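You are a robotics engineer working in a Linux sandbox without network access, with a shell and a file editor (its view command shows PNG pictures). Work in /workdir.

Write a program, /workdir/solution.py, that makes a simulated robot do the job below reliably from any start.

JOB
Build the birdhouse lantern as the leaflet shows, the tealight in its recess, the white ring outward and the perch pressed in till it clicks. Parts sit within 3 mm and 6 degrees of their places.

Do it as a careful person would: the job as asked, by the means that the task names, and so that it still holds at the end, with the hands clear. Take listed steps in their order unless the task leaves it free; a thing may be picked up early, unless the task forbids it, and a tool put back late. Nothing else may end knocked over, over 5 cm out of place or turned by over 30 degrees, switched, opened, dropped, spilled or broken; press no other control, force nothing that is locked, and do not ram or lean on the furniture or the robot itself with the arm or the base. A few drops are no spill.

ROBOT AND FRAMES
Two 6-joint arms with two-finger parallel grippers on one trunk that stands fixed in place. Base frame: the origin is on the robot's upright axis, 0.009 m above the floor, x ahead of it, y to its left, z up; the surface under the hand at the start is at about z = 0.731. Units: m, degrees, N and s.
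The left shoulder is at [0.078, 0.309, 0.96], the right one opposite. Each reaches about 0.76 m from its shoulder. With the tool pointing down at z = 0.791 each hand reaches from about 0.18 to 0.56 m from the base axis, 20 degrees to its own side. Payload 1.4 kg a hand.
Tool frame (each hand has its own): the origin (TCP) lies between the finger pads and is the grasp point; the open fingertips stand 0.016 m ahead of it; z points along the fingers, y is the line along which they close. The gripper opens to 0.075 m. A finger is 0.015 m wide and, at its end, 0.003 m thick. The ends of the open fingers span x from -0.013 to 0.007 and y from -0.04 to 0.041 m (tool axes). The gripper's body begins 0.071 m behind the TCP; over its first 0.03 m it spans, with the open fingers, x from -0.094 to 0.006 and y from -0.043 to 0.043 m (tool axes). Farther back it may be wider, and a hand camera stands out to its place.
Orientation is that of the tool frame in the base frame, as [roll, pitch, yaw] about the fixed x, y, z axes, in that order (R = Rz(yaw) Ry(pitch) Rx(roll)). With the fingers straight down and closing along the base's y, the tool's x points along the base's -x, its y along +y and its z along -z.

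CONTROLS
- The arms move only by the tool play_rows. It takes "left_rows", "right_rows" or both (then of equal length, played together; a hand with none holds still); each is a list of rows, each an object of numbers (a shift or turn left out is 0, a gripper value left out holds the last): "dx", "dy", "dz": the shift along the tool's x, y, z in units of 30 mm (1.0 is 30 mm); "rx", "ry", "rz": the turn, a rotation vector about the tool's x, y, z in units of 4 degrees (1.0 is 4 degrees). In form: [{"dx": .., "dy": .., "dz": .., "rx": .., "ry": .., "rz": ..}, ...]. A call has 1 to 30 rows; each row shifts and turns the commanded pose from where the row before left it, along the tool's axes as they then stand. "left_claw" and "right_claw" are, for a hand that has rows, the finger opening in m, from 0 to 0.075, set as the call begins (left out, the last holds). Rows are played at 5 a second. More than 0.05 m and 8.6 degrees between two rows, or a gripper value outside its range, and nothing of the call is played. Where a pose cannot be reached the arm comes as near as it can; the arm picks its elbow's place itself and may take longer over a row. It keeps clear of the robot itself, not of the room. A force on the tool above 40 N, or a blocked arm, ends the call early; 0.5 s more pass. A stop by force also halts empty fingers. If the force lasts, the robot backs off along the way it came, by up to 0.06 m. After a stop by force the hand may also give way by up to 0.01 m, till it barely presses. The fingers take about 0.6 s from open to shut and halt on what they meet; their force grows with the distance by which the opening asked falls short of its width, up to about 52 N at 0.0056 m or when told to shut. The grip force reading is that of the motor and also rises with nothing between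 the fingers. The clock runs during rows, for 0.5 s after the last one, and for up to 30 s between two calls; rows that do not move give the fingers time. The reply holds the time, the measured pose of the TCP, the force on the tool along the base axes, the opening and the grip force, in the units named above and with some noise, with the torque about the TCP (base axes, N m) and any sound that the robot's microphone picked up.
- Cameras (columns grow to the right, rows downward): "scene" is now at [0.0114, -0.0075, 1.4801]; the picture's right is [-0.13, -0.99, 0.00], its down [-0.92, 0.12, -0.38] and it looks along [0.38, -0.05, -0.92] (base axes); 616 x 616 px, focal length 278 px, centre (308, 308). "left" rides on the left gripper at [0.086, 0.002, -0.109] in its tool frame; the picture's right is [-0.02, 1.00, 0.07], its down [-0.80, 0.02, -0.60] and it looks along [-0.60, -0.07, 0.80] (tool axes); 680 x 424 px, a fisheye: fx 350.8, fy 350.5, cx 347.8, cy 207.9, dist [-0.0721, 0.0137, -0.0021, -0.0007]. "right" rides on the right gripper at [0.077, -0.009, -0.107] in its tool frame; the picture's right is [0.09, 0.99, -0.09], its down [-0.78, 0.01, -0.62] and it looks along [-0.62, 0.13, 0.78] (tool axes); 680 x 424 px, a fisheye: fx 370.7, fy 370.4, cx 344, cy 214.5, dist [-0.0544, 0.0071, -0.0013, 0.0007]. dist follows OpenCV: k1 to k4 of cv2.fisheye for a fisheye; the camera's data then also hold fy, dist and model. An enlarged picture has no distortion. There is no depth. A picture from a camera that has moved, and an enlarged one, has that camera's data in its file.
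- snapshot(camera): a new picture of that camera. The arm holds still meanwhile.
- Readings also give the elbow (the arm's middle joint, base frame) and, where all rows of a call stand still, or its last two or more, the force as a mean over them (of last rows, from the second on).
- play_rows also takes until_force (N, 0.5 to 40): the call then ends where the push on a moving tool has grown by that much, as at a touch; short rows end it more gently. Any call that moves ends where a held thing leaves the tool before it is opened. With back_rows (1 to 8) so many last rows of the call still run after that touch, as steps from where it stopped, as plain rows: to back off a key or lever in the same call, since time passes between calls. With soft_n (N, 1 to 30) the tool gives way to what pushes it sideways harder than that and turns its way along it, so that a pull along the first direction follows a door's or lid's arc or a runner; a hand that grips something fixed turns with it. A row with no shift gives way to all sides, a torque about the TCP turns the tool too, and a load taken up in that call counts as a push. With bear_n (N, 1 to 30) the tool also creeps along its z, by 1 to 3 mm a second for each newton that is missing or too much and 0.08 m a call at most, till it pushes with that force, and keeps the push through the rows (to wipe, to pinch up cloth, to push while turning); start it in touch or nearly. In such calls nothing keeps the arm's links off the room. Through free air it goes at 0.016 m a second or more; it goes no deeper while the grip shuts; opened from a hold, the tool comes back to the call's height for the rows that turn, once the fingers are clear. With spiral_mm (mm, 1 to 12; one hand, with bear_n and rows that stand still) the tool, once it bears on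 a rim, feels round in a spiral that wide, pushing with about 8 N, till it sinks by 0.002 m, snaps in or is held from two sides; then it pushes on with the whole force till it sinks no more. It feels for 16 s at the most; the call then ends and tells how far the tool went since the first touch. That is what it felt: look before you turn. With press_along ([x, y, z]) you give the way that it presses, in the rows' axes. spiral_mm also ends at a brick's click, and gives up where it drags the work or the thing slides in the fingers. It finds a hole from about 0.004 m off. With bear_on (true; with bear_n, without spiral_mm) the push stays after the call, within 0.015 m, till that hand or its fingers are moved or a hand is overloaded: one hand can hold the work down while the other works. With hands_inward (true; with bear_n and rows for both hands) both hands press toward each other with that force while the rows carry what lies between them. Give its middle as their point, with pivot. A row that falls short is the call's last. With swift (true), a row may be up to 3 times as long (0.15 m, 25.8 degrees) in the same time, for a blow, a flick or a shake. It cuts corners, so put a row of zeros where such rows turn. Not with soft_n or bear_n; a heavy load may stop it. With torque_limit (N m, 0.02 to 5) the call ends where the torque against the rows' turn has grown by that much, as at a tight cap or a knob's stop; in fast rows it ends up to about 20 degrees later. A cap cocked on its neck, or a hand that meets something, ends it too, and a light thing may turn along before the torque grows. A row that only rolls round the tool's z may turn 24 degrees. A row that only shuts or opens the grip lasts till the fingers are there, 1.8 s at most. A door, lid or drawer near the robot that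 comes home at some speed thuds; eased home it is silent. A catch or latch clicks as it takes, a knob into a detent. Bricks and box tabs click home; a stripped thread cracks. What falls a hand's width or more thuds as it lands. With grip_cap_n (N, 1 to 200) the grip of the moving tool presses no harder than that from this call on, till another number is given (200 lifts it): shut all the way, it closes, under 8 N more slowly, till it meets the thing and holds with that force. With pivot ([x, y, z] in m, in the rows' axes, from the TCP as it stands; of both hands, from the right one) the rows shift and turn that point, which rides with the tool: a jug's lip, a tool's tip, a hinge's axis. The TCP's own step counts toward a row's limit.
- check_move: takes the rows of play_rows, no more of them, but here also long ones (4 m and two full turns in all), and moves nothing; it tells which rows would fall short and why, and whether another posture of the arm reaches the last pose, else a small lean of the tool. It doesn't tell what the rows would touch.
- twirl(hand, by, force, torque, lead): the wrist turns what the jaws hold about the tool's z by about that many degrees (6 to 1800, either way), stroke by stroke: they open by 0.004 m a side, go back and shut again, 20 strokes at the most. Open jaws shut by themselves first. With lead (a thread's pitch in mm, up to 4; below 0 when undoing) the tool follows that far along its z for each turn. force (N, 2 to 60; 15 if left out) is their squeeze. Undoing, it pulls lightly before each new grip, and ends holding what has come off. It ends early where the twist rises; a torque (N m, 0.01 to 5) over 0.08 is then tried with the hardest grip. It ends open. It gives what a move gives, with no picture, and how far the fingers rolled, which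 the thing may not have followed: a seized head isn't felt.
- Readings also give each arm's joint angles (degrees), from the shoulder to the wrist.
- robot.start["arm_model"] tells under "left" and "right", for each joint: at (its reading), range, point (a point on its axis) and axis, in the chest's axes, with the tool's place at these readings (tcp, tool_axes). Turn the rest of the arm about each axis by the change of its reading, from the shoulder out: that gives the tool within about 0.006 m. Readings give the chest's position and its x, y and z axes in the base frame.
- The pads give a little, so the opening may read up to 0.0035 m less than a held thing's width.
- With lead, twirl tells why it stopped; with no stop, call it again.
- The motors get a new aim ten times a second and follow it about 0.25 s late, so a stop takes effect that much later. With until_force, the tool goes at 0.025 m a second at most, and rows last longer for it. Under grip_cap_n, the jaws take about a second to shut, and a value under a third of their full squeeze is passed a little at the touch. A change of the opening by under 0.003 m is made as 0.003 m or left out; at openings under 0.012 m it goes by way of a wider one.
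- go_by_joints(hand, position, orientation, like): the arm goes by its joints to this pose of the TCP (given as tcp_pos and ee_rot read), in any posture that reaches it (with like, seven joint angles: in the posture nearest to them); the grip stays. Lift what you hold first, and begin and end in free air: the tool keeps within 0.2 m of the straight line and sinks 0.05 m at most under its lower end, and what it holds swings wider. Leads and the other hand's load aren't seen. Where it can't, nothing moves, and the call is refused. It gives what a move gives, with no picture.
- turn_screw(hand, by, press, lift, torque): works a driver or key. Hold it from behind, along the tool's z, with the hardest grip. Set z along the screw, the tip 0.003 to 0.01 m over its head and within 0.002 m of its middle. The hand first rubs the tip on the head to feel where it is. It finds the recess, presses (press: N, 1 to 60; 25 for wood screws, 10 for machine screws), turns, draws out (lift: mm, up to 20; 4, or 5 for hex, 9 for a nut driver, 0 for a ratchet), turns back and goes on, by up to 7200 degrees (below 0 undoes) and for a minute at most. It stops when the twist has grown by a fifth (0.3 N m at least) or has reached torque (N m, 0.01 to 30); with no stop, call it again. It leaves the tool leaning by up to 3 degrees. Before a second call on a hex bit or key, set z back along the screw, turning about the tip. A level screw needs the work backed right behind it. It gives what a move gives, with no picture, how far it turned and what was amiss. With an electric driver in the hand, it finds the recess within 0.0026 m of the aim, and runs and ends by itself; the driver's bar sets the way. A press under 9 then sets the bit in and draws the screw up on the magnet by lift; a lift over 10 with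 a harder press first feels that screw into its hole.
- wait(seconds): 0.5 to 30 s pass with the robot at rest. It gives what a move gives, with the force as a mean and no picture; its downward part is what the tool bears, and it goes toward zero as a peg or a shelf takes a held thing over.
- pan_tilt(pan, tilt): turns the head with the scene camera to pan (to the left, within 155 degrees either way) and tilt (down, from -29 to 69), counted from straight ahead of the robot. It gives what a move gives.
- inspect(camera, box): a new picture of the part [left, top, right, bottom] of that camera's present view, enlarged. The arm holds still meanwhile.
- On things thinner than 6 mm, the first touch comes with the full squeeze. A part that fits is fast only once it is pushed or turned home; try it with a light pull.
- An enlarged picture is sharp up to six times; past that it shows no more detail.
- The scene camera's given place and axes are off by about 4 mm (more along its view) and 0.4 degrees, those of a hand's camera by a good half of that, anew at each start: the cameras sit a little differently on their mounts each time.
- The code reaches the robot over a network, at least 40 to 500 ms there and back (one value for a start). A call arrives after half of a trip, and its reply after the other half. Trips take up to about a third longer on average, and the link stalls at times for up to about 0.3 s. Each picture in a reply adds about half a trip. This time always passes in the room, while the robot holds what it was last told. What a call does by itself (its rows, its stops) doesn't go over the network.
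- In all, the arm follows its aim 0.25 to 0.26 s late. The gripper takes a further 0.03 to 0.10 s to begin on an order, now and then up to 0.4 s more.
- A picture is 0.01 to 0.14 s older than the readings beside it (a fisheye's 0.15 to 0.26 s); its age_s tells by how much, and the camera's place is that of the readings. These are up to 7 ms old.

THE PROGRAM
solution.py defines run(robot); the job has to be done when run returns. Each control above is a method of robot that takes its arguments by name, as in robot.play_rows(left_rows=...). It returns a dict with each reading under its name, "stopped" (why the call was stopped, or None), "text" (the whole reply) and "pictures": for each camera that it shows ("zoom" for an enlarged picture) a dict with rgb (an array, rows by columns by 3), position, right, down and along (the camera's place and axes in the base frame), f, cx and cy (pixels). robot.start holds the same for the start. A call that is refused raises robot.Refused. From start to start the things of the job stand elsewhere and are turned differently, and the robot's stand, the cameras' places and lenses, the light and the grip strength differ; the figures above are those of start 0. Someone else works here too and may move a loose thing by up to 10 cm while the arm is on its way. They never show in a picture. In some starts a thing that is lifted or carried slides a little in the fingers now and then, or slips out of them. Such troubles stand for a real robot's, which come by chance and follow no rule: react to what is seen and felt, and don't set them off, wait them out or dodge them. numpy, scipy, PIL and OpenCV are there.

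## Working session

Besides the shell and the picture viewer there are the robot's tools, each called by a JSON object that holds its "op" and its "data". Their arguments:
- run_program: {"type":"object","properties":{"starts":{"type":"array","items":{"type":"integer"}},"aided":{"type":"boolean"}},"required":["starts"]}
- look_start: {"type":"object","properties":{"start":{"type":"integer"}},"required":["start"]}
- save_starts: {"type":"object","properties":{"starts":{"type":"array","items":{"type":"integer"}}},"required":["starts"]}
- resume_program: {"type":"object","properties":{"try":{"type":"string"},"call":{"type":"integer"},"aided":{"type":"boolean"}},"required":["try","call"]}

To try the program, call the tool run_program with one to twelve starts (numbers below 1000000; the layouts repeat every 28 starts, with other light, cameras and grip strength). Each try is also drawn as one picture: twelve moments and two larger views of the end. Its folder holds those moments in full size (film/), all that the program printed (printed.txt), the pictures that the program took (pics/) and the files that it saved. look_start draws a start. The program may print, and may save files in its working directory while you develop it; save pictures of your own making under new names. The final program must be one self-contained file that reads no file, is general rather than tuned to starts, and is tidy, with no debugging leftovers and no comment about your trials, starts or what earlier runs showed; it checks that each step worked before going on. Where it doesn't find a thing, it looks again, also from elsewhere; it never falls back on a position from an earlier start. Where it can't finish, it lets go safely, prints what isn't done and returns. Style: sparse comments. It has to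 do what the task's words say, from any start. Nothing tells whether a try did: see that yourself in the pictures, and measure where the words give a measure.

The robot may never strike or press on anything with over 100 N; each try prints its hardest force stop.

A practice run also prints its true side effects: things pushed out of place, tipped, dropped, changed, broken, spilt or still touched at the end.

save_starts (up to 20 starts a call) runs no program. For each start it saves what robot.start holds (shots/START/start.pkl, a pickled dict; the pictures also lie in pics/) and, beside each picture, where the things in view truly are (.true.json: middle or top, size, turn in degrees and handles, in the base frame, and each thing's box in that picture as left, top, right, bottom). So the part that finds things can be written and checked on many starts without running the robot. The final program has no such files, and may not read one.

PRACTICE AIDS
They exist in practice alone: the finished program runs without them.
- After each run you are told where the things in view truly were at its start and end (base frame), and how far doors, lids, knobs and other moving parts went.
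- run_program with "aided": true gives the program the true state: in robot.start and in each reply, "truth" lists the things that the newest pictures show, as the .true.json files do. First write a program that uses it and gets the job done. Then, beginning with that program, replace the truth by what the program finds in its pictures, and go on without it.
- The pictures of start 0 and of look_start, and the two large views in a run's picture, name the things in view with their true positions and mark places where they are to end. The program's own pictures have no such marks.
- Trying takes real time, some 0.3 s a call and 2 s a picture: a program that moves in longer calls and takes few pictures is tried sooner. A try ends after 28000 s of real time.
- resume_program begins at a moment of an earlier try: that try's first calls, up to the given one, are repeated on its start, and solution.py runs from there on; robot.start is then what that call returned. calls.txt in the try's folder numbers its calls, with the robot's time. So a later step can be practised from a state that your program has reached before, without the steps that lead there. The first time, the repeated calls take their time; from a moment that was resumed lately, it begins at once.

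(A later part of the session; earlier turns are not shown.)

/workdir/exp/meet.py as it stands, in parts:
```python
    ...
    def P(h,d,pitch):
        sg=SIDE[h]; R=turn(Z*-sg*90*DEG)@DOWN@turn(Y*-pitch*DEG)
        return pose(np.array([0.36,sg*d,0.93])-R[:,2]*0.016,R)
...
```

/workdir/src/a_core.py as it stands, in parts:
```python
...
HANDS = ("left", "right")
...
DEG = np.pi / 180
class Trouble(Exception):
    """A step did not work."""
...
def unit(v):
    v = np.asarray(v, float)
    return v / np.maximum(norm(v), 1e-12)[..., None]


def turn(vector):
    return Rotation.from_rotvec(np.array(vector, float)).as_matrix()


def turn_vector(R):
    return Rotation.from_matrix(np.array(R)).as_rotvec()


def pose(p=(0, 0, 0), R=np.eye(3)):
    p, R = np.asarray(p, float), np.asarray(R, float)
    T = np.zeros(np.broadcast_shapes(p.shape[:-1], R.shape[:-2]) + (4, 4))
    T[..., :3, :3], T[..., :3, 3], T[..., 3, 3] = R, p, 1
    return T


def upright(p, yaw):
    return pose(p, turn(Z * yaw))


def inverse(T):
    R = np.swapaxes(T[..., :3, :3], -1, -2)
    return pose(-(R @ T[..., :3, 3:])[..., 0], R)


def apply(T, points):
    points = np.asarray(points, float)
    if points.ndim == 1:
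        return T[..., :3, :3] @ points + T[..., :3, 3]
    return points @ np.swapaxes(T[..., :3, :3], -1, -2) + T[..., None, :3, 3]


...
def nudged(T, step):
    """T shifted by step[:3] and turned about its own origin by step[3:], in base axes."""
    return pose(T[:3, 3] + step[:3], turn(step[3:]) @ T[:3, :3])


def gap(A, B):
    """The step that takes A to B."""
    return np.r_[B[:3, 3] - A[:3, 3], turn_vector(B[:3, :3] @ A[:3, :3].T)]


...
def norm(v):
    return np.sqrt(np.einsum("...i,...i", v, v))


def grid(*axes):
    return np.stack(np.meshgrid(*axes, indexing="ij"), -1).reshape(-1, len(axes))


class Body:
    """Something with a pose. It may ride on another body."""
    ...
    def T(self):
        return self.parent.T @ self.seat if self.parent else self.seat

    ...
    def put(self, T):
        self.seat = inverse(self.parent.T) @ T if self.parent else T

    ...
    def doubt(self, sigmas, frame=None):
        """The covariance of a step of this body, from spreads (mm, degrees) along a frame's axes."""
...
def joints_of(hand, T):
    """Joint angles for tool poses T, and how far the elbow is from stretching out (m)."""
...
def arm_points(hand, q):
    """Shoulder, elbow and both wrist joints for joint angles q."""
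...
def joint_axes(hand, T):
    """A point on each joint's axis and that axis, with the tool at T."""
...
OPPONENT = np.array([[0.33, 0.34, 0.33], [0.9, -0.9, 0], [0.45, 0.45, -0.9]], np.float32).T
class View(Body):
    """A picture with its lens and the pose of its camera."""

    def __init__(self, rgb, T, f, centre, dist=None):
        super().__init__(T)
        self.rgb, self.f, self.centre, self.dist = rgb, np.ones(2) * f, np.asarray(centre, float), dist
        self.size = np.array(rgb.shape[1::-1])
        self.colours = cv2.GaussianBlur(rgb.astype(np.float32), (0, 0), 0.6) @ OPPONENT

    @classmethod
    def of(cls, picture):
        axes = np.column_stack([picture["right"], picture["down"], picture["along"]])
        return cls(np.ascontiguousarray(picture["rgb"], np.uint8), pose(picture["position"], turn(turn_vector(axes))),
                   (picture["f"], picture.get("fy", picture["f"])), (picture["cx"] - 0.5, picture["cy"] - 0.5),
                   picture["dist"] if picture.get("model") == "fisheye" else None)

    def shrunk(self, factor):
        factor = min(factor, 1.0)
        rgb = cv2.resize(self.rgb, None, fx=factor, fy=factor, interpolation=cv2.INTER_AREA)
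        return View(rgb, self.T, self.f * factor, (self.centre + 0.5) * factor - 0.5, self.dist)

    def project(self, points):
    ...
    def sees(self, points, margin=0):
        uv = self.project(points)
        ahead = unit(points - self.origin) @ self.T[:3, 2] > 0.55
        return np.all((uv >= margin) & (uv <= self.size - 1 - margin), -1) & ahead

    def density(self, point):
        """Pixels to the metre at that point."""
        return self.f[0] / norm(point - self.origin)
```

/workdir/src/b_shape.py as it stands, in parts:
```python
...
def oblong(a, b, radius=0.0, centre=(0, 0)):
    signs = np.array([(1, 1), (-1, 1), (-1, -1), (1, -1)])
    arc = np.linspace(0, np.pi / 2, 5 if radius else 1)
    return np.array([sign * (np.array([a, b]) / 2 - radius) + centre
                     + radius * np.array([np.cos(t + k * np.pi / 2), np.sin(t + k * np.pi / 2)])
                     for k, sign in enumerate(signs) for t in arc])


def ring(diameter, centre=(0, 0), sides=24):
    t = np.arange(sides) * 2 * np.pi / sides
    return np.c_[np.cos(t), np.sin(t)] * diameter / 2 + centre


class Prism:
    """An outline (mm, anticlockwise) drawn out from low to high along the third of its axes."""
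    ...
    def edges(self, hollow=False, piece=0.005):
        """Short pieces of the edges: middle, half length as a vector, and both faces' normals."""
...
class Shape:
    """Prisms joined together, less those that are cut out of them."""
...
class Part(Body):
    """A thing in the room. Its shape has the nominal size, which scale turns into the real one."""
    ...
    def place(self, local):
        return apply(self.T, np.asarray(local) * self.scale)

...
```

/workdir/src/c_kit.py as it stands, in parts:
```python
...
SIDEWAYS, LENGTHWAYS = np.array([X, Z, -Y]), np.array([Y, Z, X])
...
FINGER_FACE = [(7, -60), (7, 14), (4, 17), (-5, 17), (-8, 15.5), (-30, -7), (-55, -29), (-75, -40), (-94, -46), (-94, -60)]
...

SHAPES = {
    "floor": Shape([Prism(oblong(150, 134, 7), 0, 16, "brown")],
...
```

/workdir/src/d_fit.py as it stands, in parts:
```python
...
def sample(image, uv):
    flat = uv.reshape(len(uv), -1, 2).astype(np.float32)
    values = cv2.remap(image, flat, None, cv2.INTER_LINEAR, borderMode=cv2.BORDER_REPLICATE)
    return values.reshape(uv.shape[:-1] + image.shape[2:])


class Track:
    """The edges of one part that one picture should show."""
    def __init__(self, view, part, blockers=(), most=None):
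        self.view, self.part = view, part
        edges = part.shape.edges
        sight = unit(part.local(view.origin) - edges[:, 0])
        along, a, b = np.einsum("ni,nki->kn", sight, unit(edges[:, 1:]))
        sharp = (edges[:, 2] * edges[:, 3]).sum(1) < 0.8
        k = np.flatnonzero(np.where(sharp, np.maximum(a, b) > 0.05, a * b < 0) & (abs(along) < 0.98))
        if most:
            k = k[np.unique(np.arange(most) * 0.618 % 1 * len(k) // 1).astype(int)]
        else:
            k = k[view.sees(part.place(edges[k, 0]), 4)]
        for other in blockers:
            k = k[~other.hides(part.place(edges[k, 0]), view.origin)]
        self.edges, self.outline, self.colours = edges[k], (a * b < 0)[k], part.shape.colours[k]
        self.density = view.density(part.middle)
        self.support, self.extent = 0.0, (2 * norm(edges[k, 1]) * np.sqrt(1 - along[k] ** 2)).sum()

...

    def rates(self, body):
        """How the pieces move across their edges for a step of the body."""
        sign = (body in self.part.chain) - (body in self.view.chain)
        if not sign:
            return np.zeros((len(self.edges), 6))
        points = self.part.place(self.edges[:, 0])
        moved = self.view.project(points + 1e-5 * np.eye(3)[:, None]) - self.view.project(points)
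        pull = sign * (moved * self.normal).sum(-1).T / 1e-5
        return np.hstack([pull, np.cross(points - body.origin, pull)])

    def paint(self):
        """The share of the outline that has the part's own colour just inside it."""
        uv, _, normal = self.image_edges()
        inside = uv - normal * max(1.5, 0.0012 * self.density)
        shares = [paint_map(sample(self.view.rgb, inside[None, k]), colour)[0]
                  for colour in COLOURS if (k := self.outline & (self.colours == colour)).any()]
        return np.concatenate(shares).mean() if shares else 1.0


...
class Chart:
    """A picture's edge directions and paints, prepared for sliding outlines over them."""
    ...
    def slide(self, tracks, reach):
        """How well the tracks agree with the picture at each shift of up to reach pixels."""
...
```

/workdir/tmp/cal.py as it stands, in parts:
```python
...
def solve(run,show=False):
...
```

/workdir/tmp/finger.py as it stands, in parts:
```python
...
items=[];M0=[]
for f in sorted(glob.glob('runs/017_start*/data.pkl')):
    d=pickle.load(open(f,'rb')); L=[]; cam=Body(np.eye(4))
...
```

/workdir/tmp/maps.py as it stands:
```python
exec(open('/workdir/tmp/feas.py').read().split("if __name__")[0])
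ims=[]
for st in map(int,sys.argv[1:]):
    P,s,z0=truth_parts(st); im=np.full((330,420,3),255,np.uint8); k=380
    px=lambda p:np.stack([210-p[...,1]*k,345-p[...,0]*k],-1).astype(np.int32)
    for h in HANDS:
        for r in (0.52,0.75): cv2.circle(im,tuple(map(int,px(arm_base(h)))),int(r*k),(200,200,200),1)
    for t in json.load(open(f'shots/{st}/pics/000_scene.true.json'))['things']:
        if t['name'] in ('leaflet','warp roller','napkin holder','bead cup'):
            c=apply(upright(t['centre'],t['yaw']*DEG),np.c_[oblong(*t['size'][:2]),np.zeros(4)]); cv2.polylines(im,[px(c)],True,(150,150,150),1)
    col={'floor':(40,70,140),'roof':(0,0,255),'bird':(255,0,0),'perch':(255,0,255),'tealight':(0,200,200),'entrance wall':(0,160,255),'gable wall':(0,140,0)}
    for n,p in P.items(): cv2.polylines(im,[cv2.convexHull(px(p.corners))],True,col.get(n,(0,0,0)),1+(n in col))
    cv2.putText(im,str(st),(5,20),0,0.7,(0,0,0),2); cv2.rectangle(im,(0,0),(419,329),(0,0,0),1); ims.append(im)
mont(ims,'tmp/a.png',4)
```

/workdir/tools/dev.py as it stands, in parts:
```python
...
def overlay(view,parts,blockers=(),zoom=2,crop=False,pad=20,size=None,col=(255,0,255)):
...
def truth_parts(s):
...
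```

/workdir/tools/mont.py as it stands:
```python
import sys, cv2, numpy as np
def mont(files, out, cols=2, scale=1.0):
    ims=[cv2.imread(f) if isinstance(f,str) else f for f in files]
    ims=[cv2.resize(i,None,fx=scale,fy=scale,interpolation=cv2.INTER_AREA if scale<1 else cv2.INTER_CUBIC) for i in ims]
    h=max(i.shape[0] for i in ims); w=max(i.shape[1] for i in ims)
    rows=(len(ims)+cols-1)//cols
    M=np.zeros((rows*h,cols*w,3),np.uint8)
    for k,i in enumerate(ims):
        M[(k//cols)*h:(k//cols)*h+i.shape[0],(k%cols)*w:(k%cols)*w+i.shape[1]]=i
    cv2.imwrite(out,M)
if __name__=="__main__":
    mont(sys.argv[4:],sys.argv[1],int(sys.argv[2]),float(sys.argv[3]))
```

View /workdir/tmp/a.png

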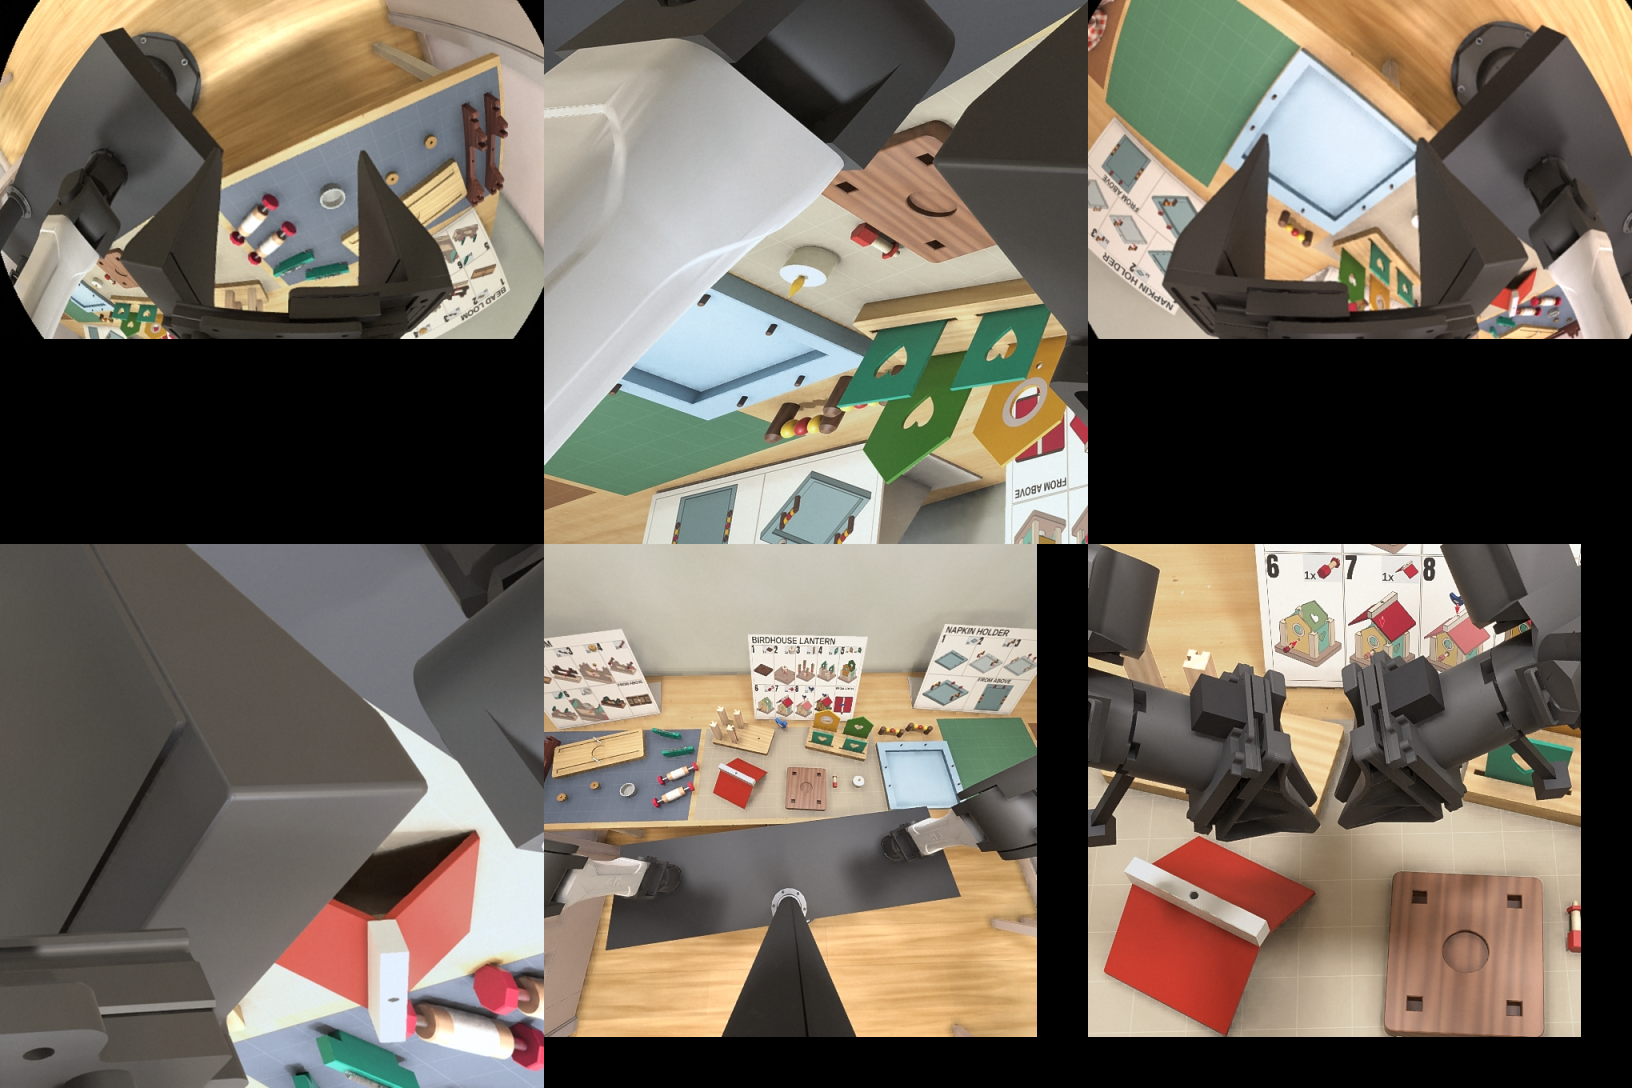

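```bash
cd /workdir
python3 - <<'E'
import re
p='src/a_core.py'; s=open(p).read()
s=s.replace('''    def __init__(self, rgb, T, f, centre, dist=None):
        super().__init__(T)
''','''    def __init__(self, rgb, seat, f, centre, dist=None, parent=None):
        super().__init__(seat, parent)
''')
s=s.replace('''        self.colours = cv2.GaussianBlur(rgb.astype(np.float32), (0, 0), 0.6) @ OPPONENT
''','''        self.colours = cv2.GaussianBlur(rgb.astype(np.float32), (0, 0), 0.6) @ OPPONENT
        self.charts = {}
''')
s=s.replace('''        factor = min(factor, 1.0)
''','')
s=s.replace("return View(rgb, self.T, self.f * factor, (self.centre + 0.5) * factor - 0.5, self.dist)","return View(rgb, np.eye(4), self.f * factor, (self.centre + 0.5) * factor - 0.5, self.dist, self)")
s=s.replace('''    return pose(T[:3, 3] + step[:3], turn(step[3:]) @ T[:3, :3])''','''    return pose(T[..., :3, 3] + step[..., :3], turn(step[..., 3:]) @ T[..., :3, :3])''')
s=s.replace('''    return np.r_[B[:3, 3] - A[:3, 3], turn_vector(B[:3, :3] @ A[:3, :3].T)]''','''    R = B[..., :3, :3] @ np.swapaxes(A[..., :3, :3], -1, -2)
    return np.concatenate([B[..., :3, 3] - A[..., :3, 3], turn_vector(R)], -1)''')
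open(p,'w').write(s)

p='src/c_kit.py'; s=open(p).read()
s=re.sub(r'FINGER_FACE = .*\nFINGER_BACK = .*\n','''FINGER_FACE = [(7, -40), (7, 15), (5, 17), (-3, 17), (-7, 14.5), (-29, -6), (-54, -28), (-72, -40)]
FINGER_BACK = [(0, -60), (26, -60), (22, -38), (7, -9), (3.6, 17), (0, 17)]
''',s)
s=re.sub(r'    "finger": .*\n    "thumb": .*\n','''    "finger": finger(1),
    "thumb": finger(-1),
    "palm": Shape([Prism(oblong(100, 90, centre=(-44, 0)), -88, -57), Prism(ring(60, (-44, 0), 12), -195, -88),
                   Prism(oblong(30, 36, centre=(-80, 0)), -112, -88), Prism(oblong(90, 18, centre=(30, 0)), -128, -112),
                   Prism(oblong(36, 44, centre=(96, 0)), -144, -112)]),
''',s)
s=s.replace('''SHAPES = {''','''def finger(side):
    return Shape([Prism(FINGER_FACE, *sorted((0, -3.5 * side)), None, SIDEWAYS),
                  Prism(FINGER_BACK, -3, 7, None, [side * Y, Z, side * X]),
                  Prism(oblong(50, 11, centre=(-18, 6.5 * side)), -40, -20),
                  Prism(oblong(96, 20, centre=(-41, 12 * side)), -60, -40)])


SHAPES = {''')
open(p,'w').write(s)

p='src/d_fit.py'; s=open(p).read()
s+='''

def search(view, parts, body, doubt, blockers=(), span=100):
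    """Tries the poses of body that its doubt allows, with the parts about span pixels wide; gives the best score."""
    corners = np.concatenate([p.corners for p in parts])
    width = norm(np.ptp(corners, axis=0)) * 0.75 * view.density(corners.mean(0))
    factor = min(2 ** (round(2 * np.log2(span / width)) / 2), 1)
    if factor not in view.charts:
        view.charts[factor] = Chart(view.shrunk(factor))
    chart, home = view.charts[factor], body.T
    tracks = [t for p in parts if len((t := Track(chart.view, p, blockers, 30 + 60 // len(parts))).edges)]
    if sum(len(t.edges) for t in tracks) < 6:
        return 0.0
    root = np.linalg.cholesky(doubt)
    flow = np.concatenate([t.flow(body) for t in tracks]) @ root
    shift = flow.mean(0)
    gain = shift.T @ np.linalg.inv(shift @ shift.T + 0.3 * np.eye(2))
    _, sizes, modes = np.linalg.svd((flow @ (np.eye(6) - gain @ shift)).reshape(-1, 6), full_matrices=False)
    counts = np.round(1.25 * sizes / np.sqrt(len(flow))).astype(int)
    trials = grid(*(np.arange(-n, n + 1) * 2.5 / (n + 0.5) for n in counts))
    reach = int(3 * np.linalg.norm(shift, 2)) + 2
    offsets = grid(*[np.arange(-reach, reach + 1)] * 2)[:, ::-1] @ gain.T
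    results = []
    for trial in trials[norm(trials) < 2.6] @ modes @ (np.eye(6) - gain @ shift):
        body.put(nudged(home, root @ trial))
        scores = chart.slide(tracks, reach).ravel() - 0.003 * (norm(offsets) ** 2 + trial @ trial)
        results.append((scores.max(), trial + offsets[scores.argmax()]))
    score, step = max(results, key=lambda result: result[0])
    body.put(nudged(home, root @ step))
    return score
'''
old=s[s.index('    def rates(self, body):'):s.index('    def paint(self):')]
s=s.replace(old,'''    def flow(self, body):
        """How the pieces move in the picture for a step of the body."""
        sign = (body in self.part.chain) - (body in self.view.chain)
        if not sign:
            return np.zeros((len(self.edges), 2, 6))
        points = self.part.place(self.edges[:, 0])
        moved = self.view.project(points + 1e-5 * np.eye(3)[:, None]) - self.view.project(points)
        pull = sign * moved.transpose(1, 2, 0) / 1e-5
        return np.concatenate([pull, np.cross((points - body.origin)[:, None], pull)], -1)

    def rates(self, body):
        return np.einsum("ni,nij->nj", self.normal, self.flow(body))

''')
s=s.replace('''        if most:
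            k = k[np.unique(np.arange(most) * 0.618 % 1 * len(k) // 1).astype(int)]
        else:
            k = k[view.sees(part.place(edges[k, 0]), 4)]
''','''        k = k[view.sees(part.place(edges[k, 0]), 2)]
        if most and len(k):
            run = np.cumsum(norm(edges[k, 1]))
            k = k[np.unique(np.searchsorted(run, np.arange(most) * 0.618 % 1 * run[-1]))]
''')
open(p,'w').write(s)
E
cat > src/e_robot.py <<'E'


# ---------------------------------------------------------------- the robot

WIDE_OPEN, FINGERTIP = 0.075, 0.016
HAND_MASS_AT = np.array([-0.03, 0, -0.11])
FINGER_RIBS = [(16, -5, 3), (8, -14, 4), (0, -22, 6), (-10, -33, 8), (-20, -44, 13), (-30, -57, 18), (-42, -88, 24),
               (-58, -92, 26)]
FINGER_BALLS = [(x, side * y, z, 0.5) for z, end, back in FINGER_RIBS for x in np.linspace(end, 6, 2 + (6 - end) // 20)
                for side in (1, -1) for y in (0.5, back)]
HAND_BALLS = np.array(FINGER_BALLS + [(x, y, -73, 15) for x in (-82, -56, -32, -6) for y in (-32, 0, 32)]
                      + [(-44, 0, z, 31) for z in (-100, -125, -150, -170)] + [(-78, 0, -96, 21), (90, -3, -120, 27)]
                      + [(x, 0, -120, 9) for x in (-5, 12, 29, 46, 63)]) / 1000


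def hand_balls(opening):
    """Middles and radii of balls that cover a hand, in its tool frame."""
    middles, count = HAND_BALLS[:, :3].copy(), len(FINGER_BALLS)
    middles[:count, 1] += np.sign(middles[:count, 1]) * opening / 2
    return middles, HAND_BALLS[:, 3]


def hand_parts(opening, tool=None):
    return [Part(kind, pose(Y * side * opening / 2), 1.0, tool) for kind, side in (("finger", 1), ("thumb", -1), ("palm", 0))]


def limb_balls(hand, T):
    """Middles and radii of balls that cover an arm from its shoulder to its wrist."""
    q = joints_of(hand, T)[0]
    shoulder, elbow, wrist, knuckle = np.moveaxis(arm_points(hand, q), -2, 0)
    across = np.stack([-np.sin(q[..., 0]), np.cos(q[..., 0]), 0 * q[..., 0]], -1)
    motor = np.cross(across, unit(wrist - knuckle))
    crook = elbow + 0.06 * np.cross(unit(wrist - elbow), across)
    middles = [a + (b - a) * t for a, b in ((shoulder, elbow), (crook, wrist)) for t in np.linspace(0, 1, 7)]
    middles += [knuckle + 0.06 * motor, (wrist + knuckle) / 2 + 0.05 * motor]
    return np.stack(middles, -2), np.array([0.048] * 9 + [0.04] * 5 + [0.04, 0.034])


class Errors:
    """A running estimate of how far the tools truly are from their readings.

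    Shared by the arms: shift, yaw and scale of the scene camera's world. For each arm: joint offsets, play and
    sag under gravity, and a remainder that holds only near the posture of the last look.
    """

    SHARED = [0.007, 0.007, 0.006, 0.5 * DEG, 0.011]
    OWN = np.r_[np.array([0.5, 0.5, 0.5, 1.3, 1.3, 1.3, 0.35, 0.35, 0.35, 1, 1, 3, 3]) * DEG, np.ones(9)]

    def __init__(self, eye):
        self.eye, self.anchors = eye, {hand: np.zeros(6) for hand in HANDS}
        self.covariance = np.diag(np.r_[self.SHARED, self.OWN, self.OWN] ** 2)
        self.state = np.zeros(len(self.covariance))
        self.columns = dict(zip(HANDS, np.split(np.arange(5, len(self.state)), 2)))
        for columns in self.columns.values():
            self.state[columns[6:9]] = 0.9 * DEG

    def kinship(self, hand, read):
        return np.exp(-(norm(joints_of(hand, read)[0] - self.anchors[hand]) / 0.7) ** 2)

    def rates(self, hand, read):
        points, axes = joint_axes(hand, read)
        out = read[:3, 3] - self.eye
        joints = np.c_[np.cross(axes, read[:3, 3] - points), axes].T
        levers = (np.cross(apply(read, HAND_MASS_AT) - points, -Z) * axes).sum(1)
        loaded = np.tanh(levers[3:] / (0.02, 0.02, 0.008))
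        remainder = np.c_[joints * np.r_[0.15, 0.1, 0.1, 0.8 - 0.6 * loaded ** 2] * DEG, np.eye(6, 3) * 5e-4]
        J = np.zeros((6, len(self.state)))
        J[:3, :3], J[:, 3], J[:3, 4] = np.eye(3), np.r_[np.cross(Z, out), Z], out
        J[:, self.columns[hand]] = np.c_[joints, joints[:, 3:] * loaded, (joints * levers)[:, 1:5],
                                         remainder * self.kinship(hand, read)]
        return J

    def offset(self, hand, read):
        return self.rates(hand, read) @ self.state

    def expect(self, hand, read):
        """Moves on to a look from this posture and gives the doubt of the tool's pose."""
        kin, local = self.kinship(hand, read), self.columns[hand][13:]
        self.state[local] *= kin
        self.covariance[local] *= kin
        self.covariance[:, local] *= kin
        self.covariance[local, local] += 1 - 0.8 * kin ** 2
        self.anchors[hand] = joints_of(hand, read)[0]
        J = self.rates(hand, read)
        return J @ self.covariance @ J.T

    def learn(self, hand, read, expected, seen, before, after):
        """Takes in a look that moved the tool's pose from expected to seen and its doubt from before to after."""
        J = self.rates(hand, read)
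        weight = np.linalg.inv(after) - np.linalg.inv(before)
        pull = np.linalg.solve(after, gap(expected, seen)) + weight @ (gap(read, expected) - J @ self.state)
        self.covariance = np.linalg.inv(np.linalg.inv(self.covariance) + J.T @ weight @ J)
        self.state += self.covariance @ J.T @ pull


class Arm(Body):
    """One arm. Its pose is the true one of its tool, as far as that is known."""

    def __init__(self, hand, robot, errors):
        super().__init__(np.eye(4))
        self.hand, self.robot, self.errors = hand, robot, errors
        self.load = self.other = None
        self.note(robot.start)
        self.aim, self.mount = self.read, Body(np.eye(4), self)
        self.lens = self.mounted(robot.start["pictures"][hand])

    def note(self, reply):
        angles = reply[self.hand + "_ee_rot"]
        self.read = pose(reply[self.hand + "_tcp_pos"], Rotation.from_euler("xyz", angles, degrees=True).as_matrix())
        self.opening, self.force = reply[self.hand + "_grip_width"], np.array(reply[self.hand + "_wrist_force"])
        self.reckon()

    def reckon(self):
        self.seat = nudged(self.read, self.errors.offset(self.hand, self.read))

    def setting(self, T):
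        """The reading at which the tool truly is at T."""
        read = T
        for _ in range(3):
            read = nudged(T, -self.errors.offset(self.hand, read))
        return read

    def mounted(self, picture):
        view = View.of(picture)
        view.seat, view.parent = inverse(self.read) @ view.seat, self.mount
        return view

    def hides(self, points, eye):
        middles, radii = limb_balls(self.hand, self.T)
        rays = unit(points - eye)
        along = np.clip(rays @ (middles - eye).T, 0.03, norm(points - eye)[:, None])
        hidden = (norm(eye + along[..., None] * rays[:, None] - middles) < radii).any(1)
        for part in hand_parts(self.opening, self):
            hidden[~hidden] = part.hides(points[~hidden], eye)
        return hidden

    def distance(self, points):
        middles, radii = limb_balls(self.hand, self.T)
        limbs = (norm(points[..., None, :] - middles) - radii).min(-1)
        return np.min([limbs] + [part.distance(points) for part in hand_parts(self.opening, self)], 0)

    def play(self, aims, **options):
        """Sends the commanded pose through aims. Gives the last reply."""
        for first in range(0, len(aims), 30):
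            poses = np.array([self.aim, *aims[first:first + 30]])
            steps = inverse(poses[:-1]) @ poses[1:]
            rows = [dict(zip(("dx", "dy", "dz", "rx", "ry", "rz"), map(float, row)))
                    for row in np.c_[steps[:, :3, 3] / 0.03, turn_vector(steps[:, :3, :3]) / (4 * DEG)]]
            reply = self.robot.play_rows(**{self.hand + "_rows": rows}, **options)
            self.note(reply)
            self.other.note(reply)
            if reply["stopped"] or "out of reach" in reply["text"]:
                self.aim = self.read
                break
            self.aim = poses[-1]
        return reply

    def move(self, T, stride=0.02, **options):
        """Takes the tool straight to T."""
        step = gap(self.read, self.setting(T))
        count = int(max(norm(step[:3]) / stride, norm(step[3:]) / (5 * DEG))) + 1
        return self.play(nudged(self.aim, np.r_[1:count + 1, count][:, None] / count * step), **options)

    def steer(self, T, points=((0, 0, 0),), within=0.0008, tries=3):
        """Moves to T and works against the joints' friction till these points of the tool are in place."""
        for _ in range(tries):
            if self.move(T)["stopped"]:
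                raise Trouble(f"the {self.hand} hand met something")
            if norm((apply(self.T, points) - apply(T, points)) * (1, 1, 0.5)).max() < within:
                break

    def grip(self, opening, force=200):
        return self.play([self.aim] * 2, **{self.hand + "_claw": float(np.clip(opening, 0, WIDE_OPEN))}, grip_cap_n=force)
E
python3 - <<'E'
exec(open('/workdir/tools/dev.py').read())
d=pickle.load(open('/workdir/runs/018_start0/data.pkl','rb'))
class R: start=d['start']
E=Errors(np.array(d['start']['pictures']['scene']['position']))
ims=[]
for s in (0,3,7):
    R.start=pickle.load(open(f'/workdir/shots/{s}/start.pkl','rb'))
    v=View.of(R.start['pictures']['scene']); arms=[Arm(h,R,E) for h in HANDS]
    im=overlay(v,sum([hand_parts(a.opening,a) for a in arms],[]),zoom=1)
    for a in arms:
        for m,r in zip(*limb_balls(a.hand,a.T)):
            ax=unit(m-v.origin); e1=unit(np.cross(ax,X)); e2=np.cross(ax,e1); t=np.linspace(0,6.28,20)[:,None]
            cv2.polylines(im,[v.project(m+r*(e1*np.cos(t)+e2*np.sin(t))).astype('i4')],True,(0,255,0),1)
    ims.append(im[:480])
mont(ims,'/workdir/tmp/a.png',3)
E
```

```text
(no output)
```

View /workdir/tmp/a.png

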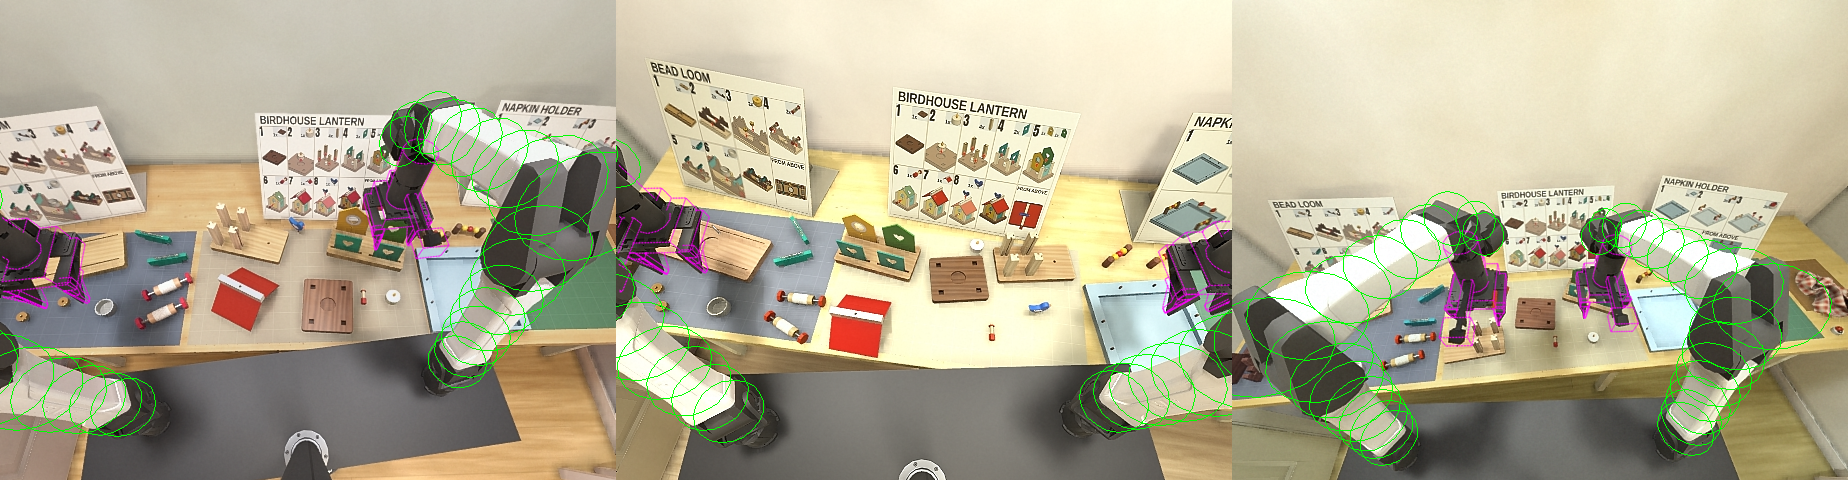

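```bash
cd /workdir && cat > tmp/t.py <<'E'
exec(open('/workdir/tools/dev.py').read())
B=[]
for s in range(28):
    st=pickle.load(open(f'shots/{s}/start.pkl','rb')); p=st['pictures']['scene']; v=View.of(p); P,sc,z0=truth_parts(s)
    uv=v.project(np.concatenate([q.corners for q in P.values()])); B.append(np.r_[uv.min(0),uv.max(0)])
    print(s,B[-1].round(),st['head pan, tilt'],round(p['f']),p.get('dist'),round(z0,3),round(sc,3),end=' | ' if s%2==0 else '\n')
B=np.array(B);print(B.min(0),B.max(0))
def overhead(views,f=260):
    head=views[0]; right=unit(head.T[:3,0]*(1,1,0)); w,h=int(3.4*f),int(2.2*f)
    R=np.column_stack([right,np.cross(-Z,right),-Z]); rgb=np.zeros((h,w,3),'u1')
    K=lambda f,c:np.array([[f,0,c[0]],[0,f,c[1]],[0,0,1]])
    for v in views: cv2.warpPerspective(v.rgb,K(f,(w/2,h))@R.T@v.T[:3,:3]@np.linalg.inv(K(v.f[0],v.centre)),(w,h),rgb,borderMode=cv2.BORDER_TRANSPARENT)
    return rgb
ims=[]
for f in sorted(glob.glob('runs/017_start*/data.pkl')):
    d=pickle.load(open(f,'rb')); im=View.of(d['scene']).rgb[40:400,:,::-1].copy(); cv2.putText(im,f[14:-9],(5,25),0,1,(0,0,255),2); ims.append(im)
mont(ims,'tmp/a.png',3)
E
python3 tmp/t.py
```

```text
0 [204. 202. 417. 334.] [-7.4, 67.6] 278 None 0.731 1.067 | 1 [211. 240. 426. 374.] [17.4, 61.6] 287 None 0.733 1.07
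2 [179. 254. 400. 403.] [-6.3, 53.8] 302 None 0.746 0.961 | 3 [205. 207. 461. 357.] [-1.7, 65.6] 308 None 0.736 1.01
4 [208. 210. 449. 343.] [6.3, 66.7] 303 None 0.74 0.94 | 5 [209. 210. 440. 350.] [8.4, 62.6] 300 None 0.745 1.025
6 [202. 259. 428. 394.] [-10.5, 53.7] 274 None 0.746 0.979 | 7 [212. 262. 396. 363.] [-1.4, 56.8] 239 None 0.738 0.954
8 [224. 270. 428. 403.] [4.0, 55.1] 247 None 0.731 0.986 | 9 [187. 236. 404. 379.] [26.7, 56.3] 282 None 0.748 1.007
10 [219. 276. 436. 403.] [11.5, 51.3] 304 None 0.745 0.951 | 11 [193. 269. 437. 406.] [-11.9, 52.7] 306 None 0.732 0.965
12 [198. 223. 443. 349.] [11.5, 63.7] 304 None 0.744 0.961 | 13 [182. 218. 444. 347.] [14.2, 62.8] 302 None 0.733 1.035
14 [185. 273. 397. 387.] [7.2, 52.9] 246 None 0.747 0.975 | 15 [196. 208. 398. 329.] [-11.0, 63.5] 235 None 0.744 1.06
16 [220. 244. 439. 378.] [15.0, 56.9] 306 None 0.733 0.947 | 17 [165. 273. 434. 429.] [-20.8, 54.4] 320 None 0.733 0.997
18 [198. 213. 416. 349.] [-5.0, 61.0] 274 None 0.733 1.035 | 19 [209. 235. 431. 360.] [7.8, 64.9] 258 None 0.734 0.986
20 [197. 241. 423. 374.] [-8.2, 59.1] 288 None 0.741 1.042 | 21 [211. 222. 399. 334.] [-10.5, 61.9] 238 None 0.733 0.958
22 [172. 273. 408. 425.] [-0.8, 51.6] 313 None 0.743 0.933 | 23 [167. 230. 433. 383.] [1.5, 61.9] 319 None 0.741 0.993
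24 [203. 253. 415. 361.] [-10.3, 57.7] 257 None 0.748 0.972 | 25 [169. 215. 423. 374.] [-13.4, 59.3] 305 None 0.735 1.081
26 [200. 283. 398. 410.] [-4.5, 49.8] 247 None 0.747 0.986 | 27 [180. 244. 402. 362.] [-1.0, 61.5] 267 None 0.749 1.035
[164.7202 202.4655 395.7123 329.1581] [224.2156 282.6623 460.8838 429.0152]
```

View /workdir/tmp/a.png

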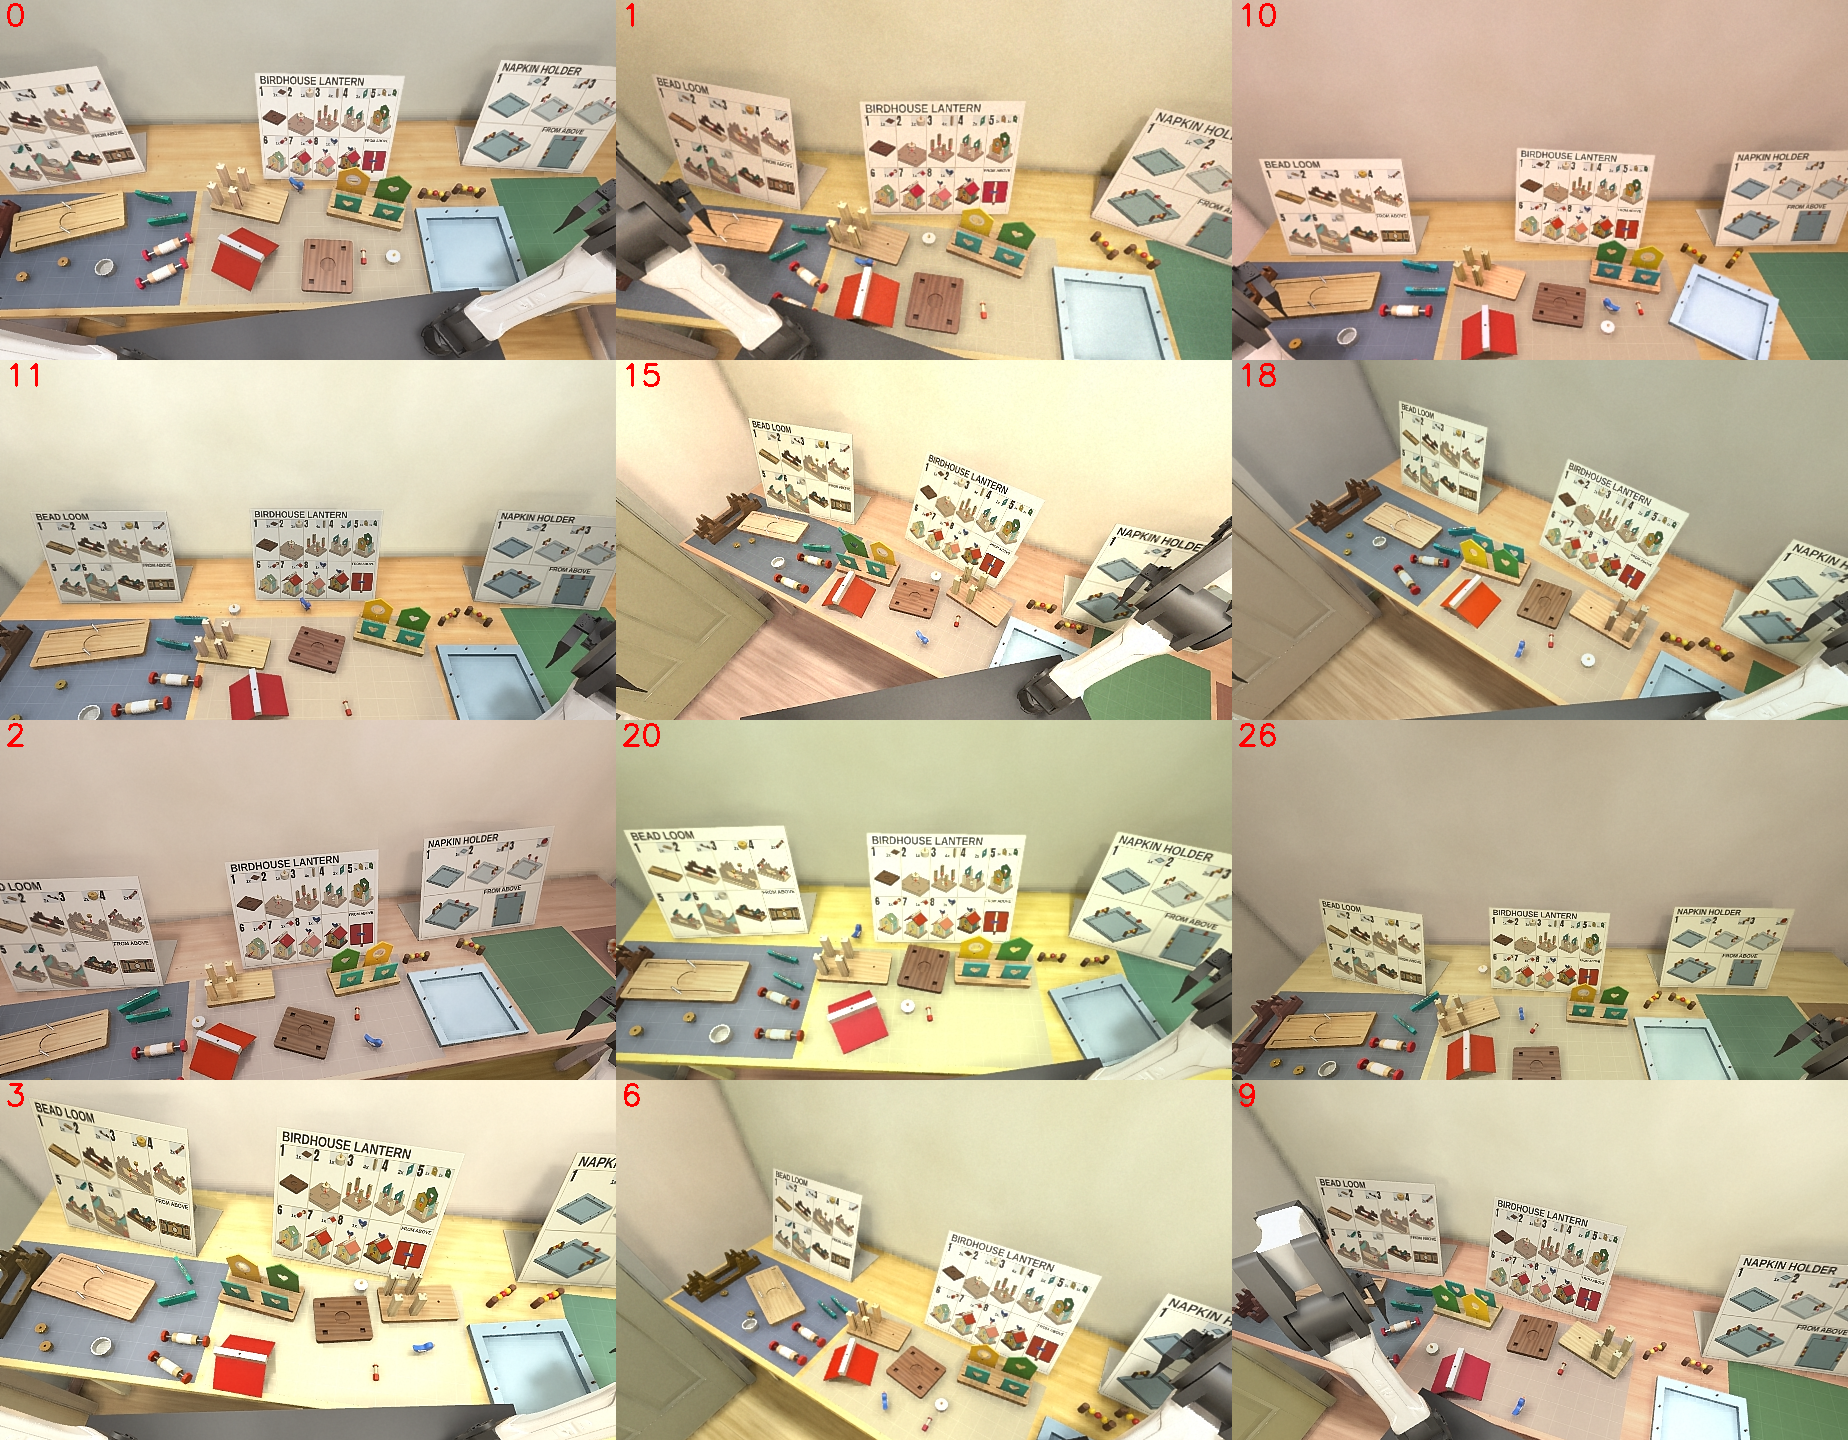

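```bash
cd /workdir && cat > tmp/t.py <<'E'
exec(open('/workdir/tools/dev.py').read())
pts={'floor':[(30,0,16),(-30,0,16),(0,35,16),(0,-35,16)],'roof':[(40,0,28),(-40,0,28)],'gable wall':[(0,0,100),(28,0,85),(-28,0,85)],'entrance wall':[(0,0,108),(32,0,85),(-32,0,85)],'low wall 0':[(24,0,68),(-24,0,68)],'bird':[(10,0,40)],'tealight':[(-11,0,18),(-7,8,18),(-7,-8,18)],'perch':[(-32,0,3)],'post rack':[(30,0,16),(80,20,16)]}
for wb in (0,1):
  out={k:[] for k in pts}
  for s in list(range(31))+[56,57,84]:
    st=pickle.load(open(f'shots/{s}/start.pkl','rb')); v=View.of(st['pictures']['scene']); P,sc,z0=truth_parts(s)
    class R: start=st
    arms=[Arm(h,R,Errors(v.origin)) for h in HANDS]
    rgb=v.rgb.astype('f4')
    if wb:
        w=np.percentile(cv2.blur(rgb,(3,3))[100:420,150:470].reshape(-1,3),98,axis=0); rgb=np.clip(rgb*w.mean()/w,0,255).astype('f4')
    for k,l in pts.items():
        p=P[k].place(np.array(l)/1000)
        if any(a.hides(P[k].corners,v.origin).any() for a in arms): continue
        part=P[k]; search(v,[part],part,part.doubt([4,4,0,0,0,1])); p=part.place(np.array(l)/1000)
        c=np.median(sample(rgb,v.project(p)[None])[0],0) if k!='roof' else sample(rgb,v.project(p)[None])[0][s%2]
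        h=cv2.cvtColor(c[None,None]/255,cv2.COLOR_RGB2HSV)[0,0]; h[0]=(h[0]+60)%360-60; out[k].append(h)
  for k,o in out.items():
    o=np.array(o); print(wb,k,len(o),*[np.percentile(o[:,i],[0,10,50,90,100]).round(2 if i else 0) for i in range(3)])
ims=[]
for s in (6,20):
    d=pickle.load(open(f'runs/017_start{s}/data.pkl','rb')); v=View.of(d['scene'])
    if s==6:
        L=Part('leaflet',upright([.601,-.375,.746],-129*DEG)@pose([0,-.1,0])); ims.append(overlay(v,[L],crop=True,pad=40,size=700))
    else: ims.append(cv2.resize(v.rgb[120:290,230:420,::-1],None,fx=4,fy=4,interpolation=cv2.INTER_CUBIC))
mont(ims,'tmp/a.png',2)
E
python3 tmp/t.py
```

```text
0 floor 30 [10. 18. 23. 30. 37.] [0.3  0.38 0.45 0.54 0.6 ] [0.42 0.47 0.6  0.69 0.79]
0 roof 21 [-5. -3.  4. 10. 20.] [0.36 0.67 0.77 0.86 0.91] [0.7  0.71 0.78 0.92 0.95]
0 gable wall 17 [ 89.  91.  97. 104. 108.] [0.51 0.53 0.59 0.7  0.72] [0.38 0.4  0.43 0.47 0.52]
0 entrance wall 17 [36. 37. 43. 47. 51.] [0.74 0.75 0.9  0.95 0.99] [0.64 0.72 0.79 0.84 0.84]
0 low wall 0 21 [ 85. 146. 155. 167. 180.] [0.14 0.33 0.49 0.59 0.63] [0.38 0.39 0.5  0.68 0.76]
0 bird 32 [214. 216. 219. 224. 227.] [0.35 0.42 0.51 0.57 0.62] [0.56 0.68 0.78 0.94 1.  ]
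0 tealight 34 [-19.  19.  60. 213. 275.] [0.   0.01 0.05 0.16 0.21] [0.79 0.89 0.97 1.   1.  ]
0 perch 30 [-5. -4.  4. 11. 13.] [0.51 0.58 0.65 0.7  0.77] [0.48 0.64 0.85 0.97 0.99]
0 post rack 20 [29. 32. 39. 46. 51.] [0.31 0.33 0.38 0.44 0.49] [0.79 0.85 0.93 0.99 1.  ]
1 floor 30 [11. 18. 22. 29. 36.] [0.3  0.35 0.41 0.51 0.59] [0.4  0.45 0.59 0.68 0.77]
1 roof 21 [-6. -4.  3. 11. 11.] [0.32 0.68 0.76 0.86 0.9 ] [0.66 0.69 0.77 0.91 0.94]
1 gable wall 17 [ 90.  93.  97. 106. 112.] [0.49 0.51 0.58 0.67 0.71] [0.39 0.39 0.43 0.47 0.5 ]
1 entrance wall 17 [36. 39. 43. 49. 50.] [0.7  0.75 0.88 0.94 0.99] [0.64 0.69 0.77 0.82 0.82]
1 low wall 0 21 [ 86. 147. 158. 171. 187.] [0.13 0.36 0.5  0.59 0.65] [0.38 0.39 0.49 0.66 0.75]
1 bird 32 [215. 217. 220. 223. 229.] [0.37 0.46 0.53 0.59 0.65] [0.56 0.69 0.81 0.97 1.  ]
1 tealight 34 [ -5.  36.  78. 230. 241.] [0.   0.02 0.07 0.12 0.17] [0.77 0.9  0.97 1.   1.  ]
1 perch 30 [-7. -3.  3. 10. 13.] [0.55 0.58 0.63 0.7  0.75] [0.49 0.65 0.85 0.93 0.98]
1 post rack 20 [26. 31. 39. 46. 53.] [0.22 0.29 0.34 0.41 0.41] [0.74 0.84 0.92 0.96 0.99]
```

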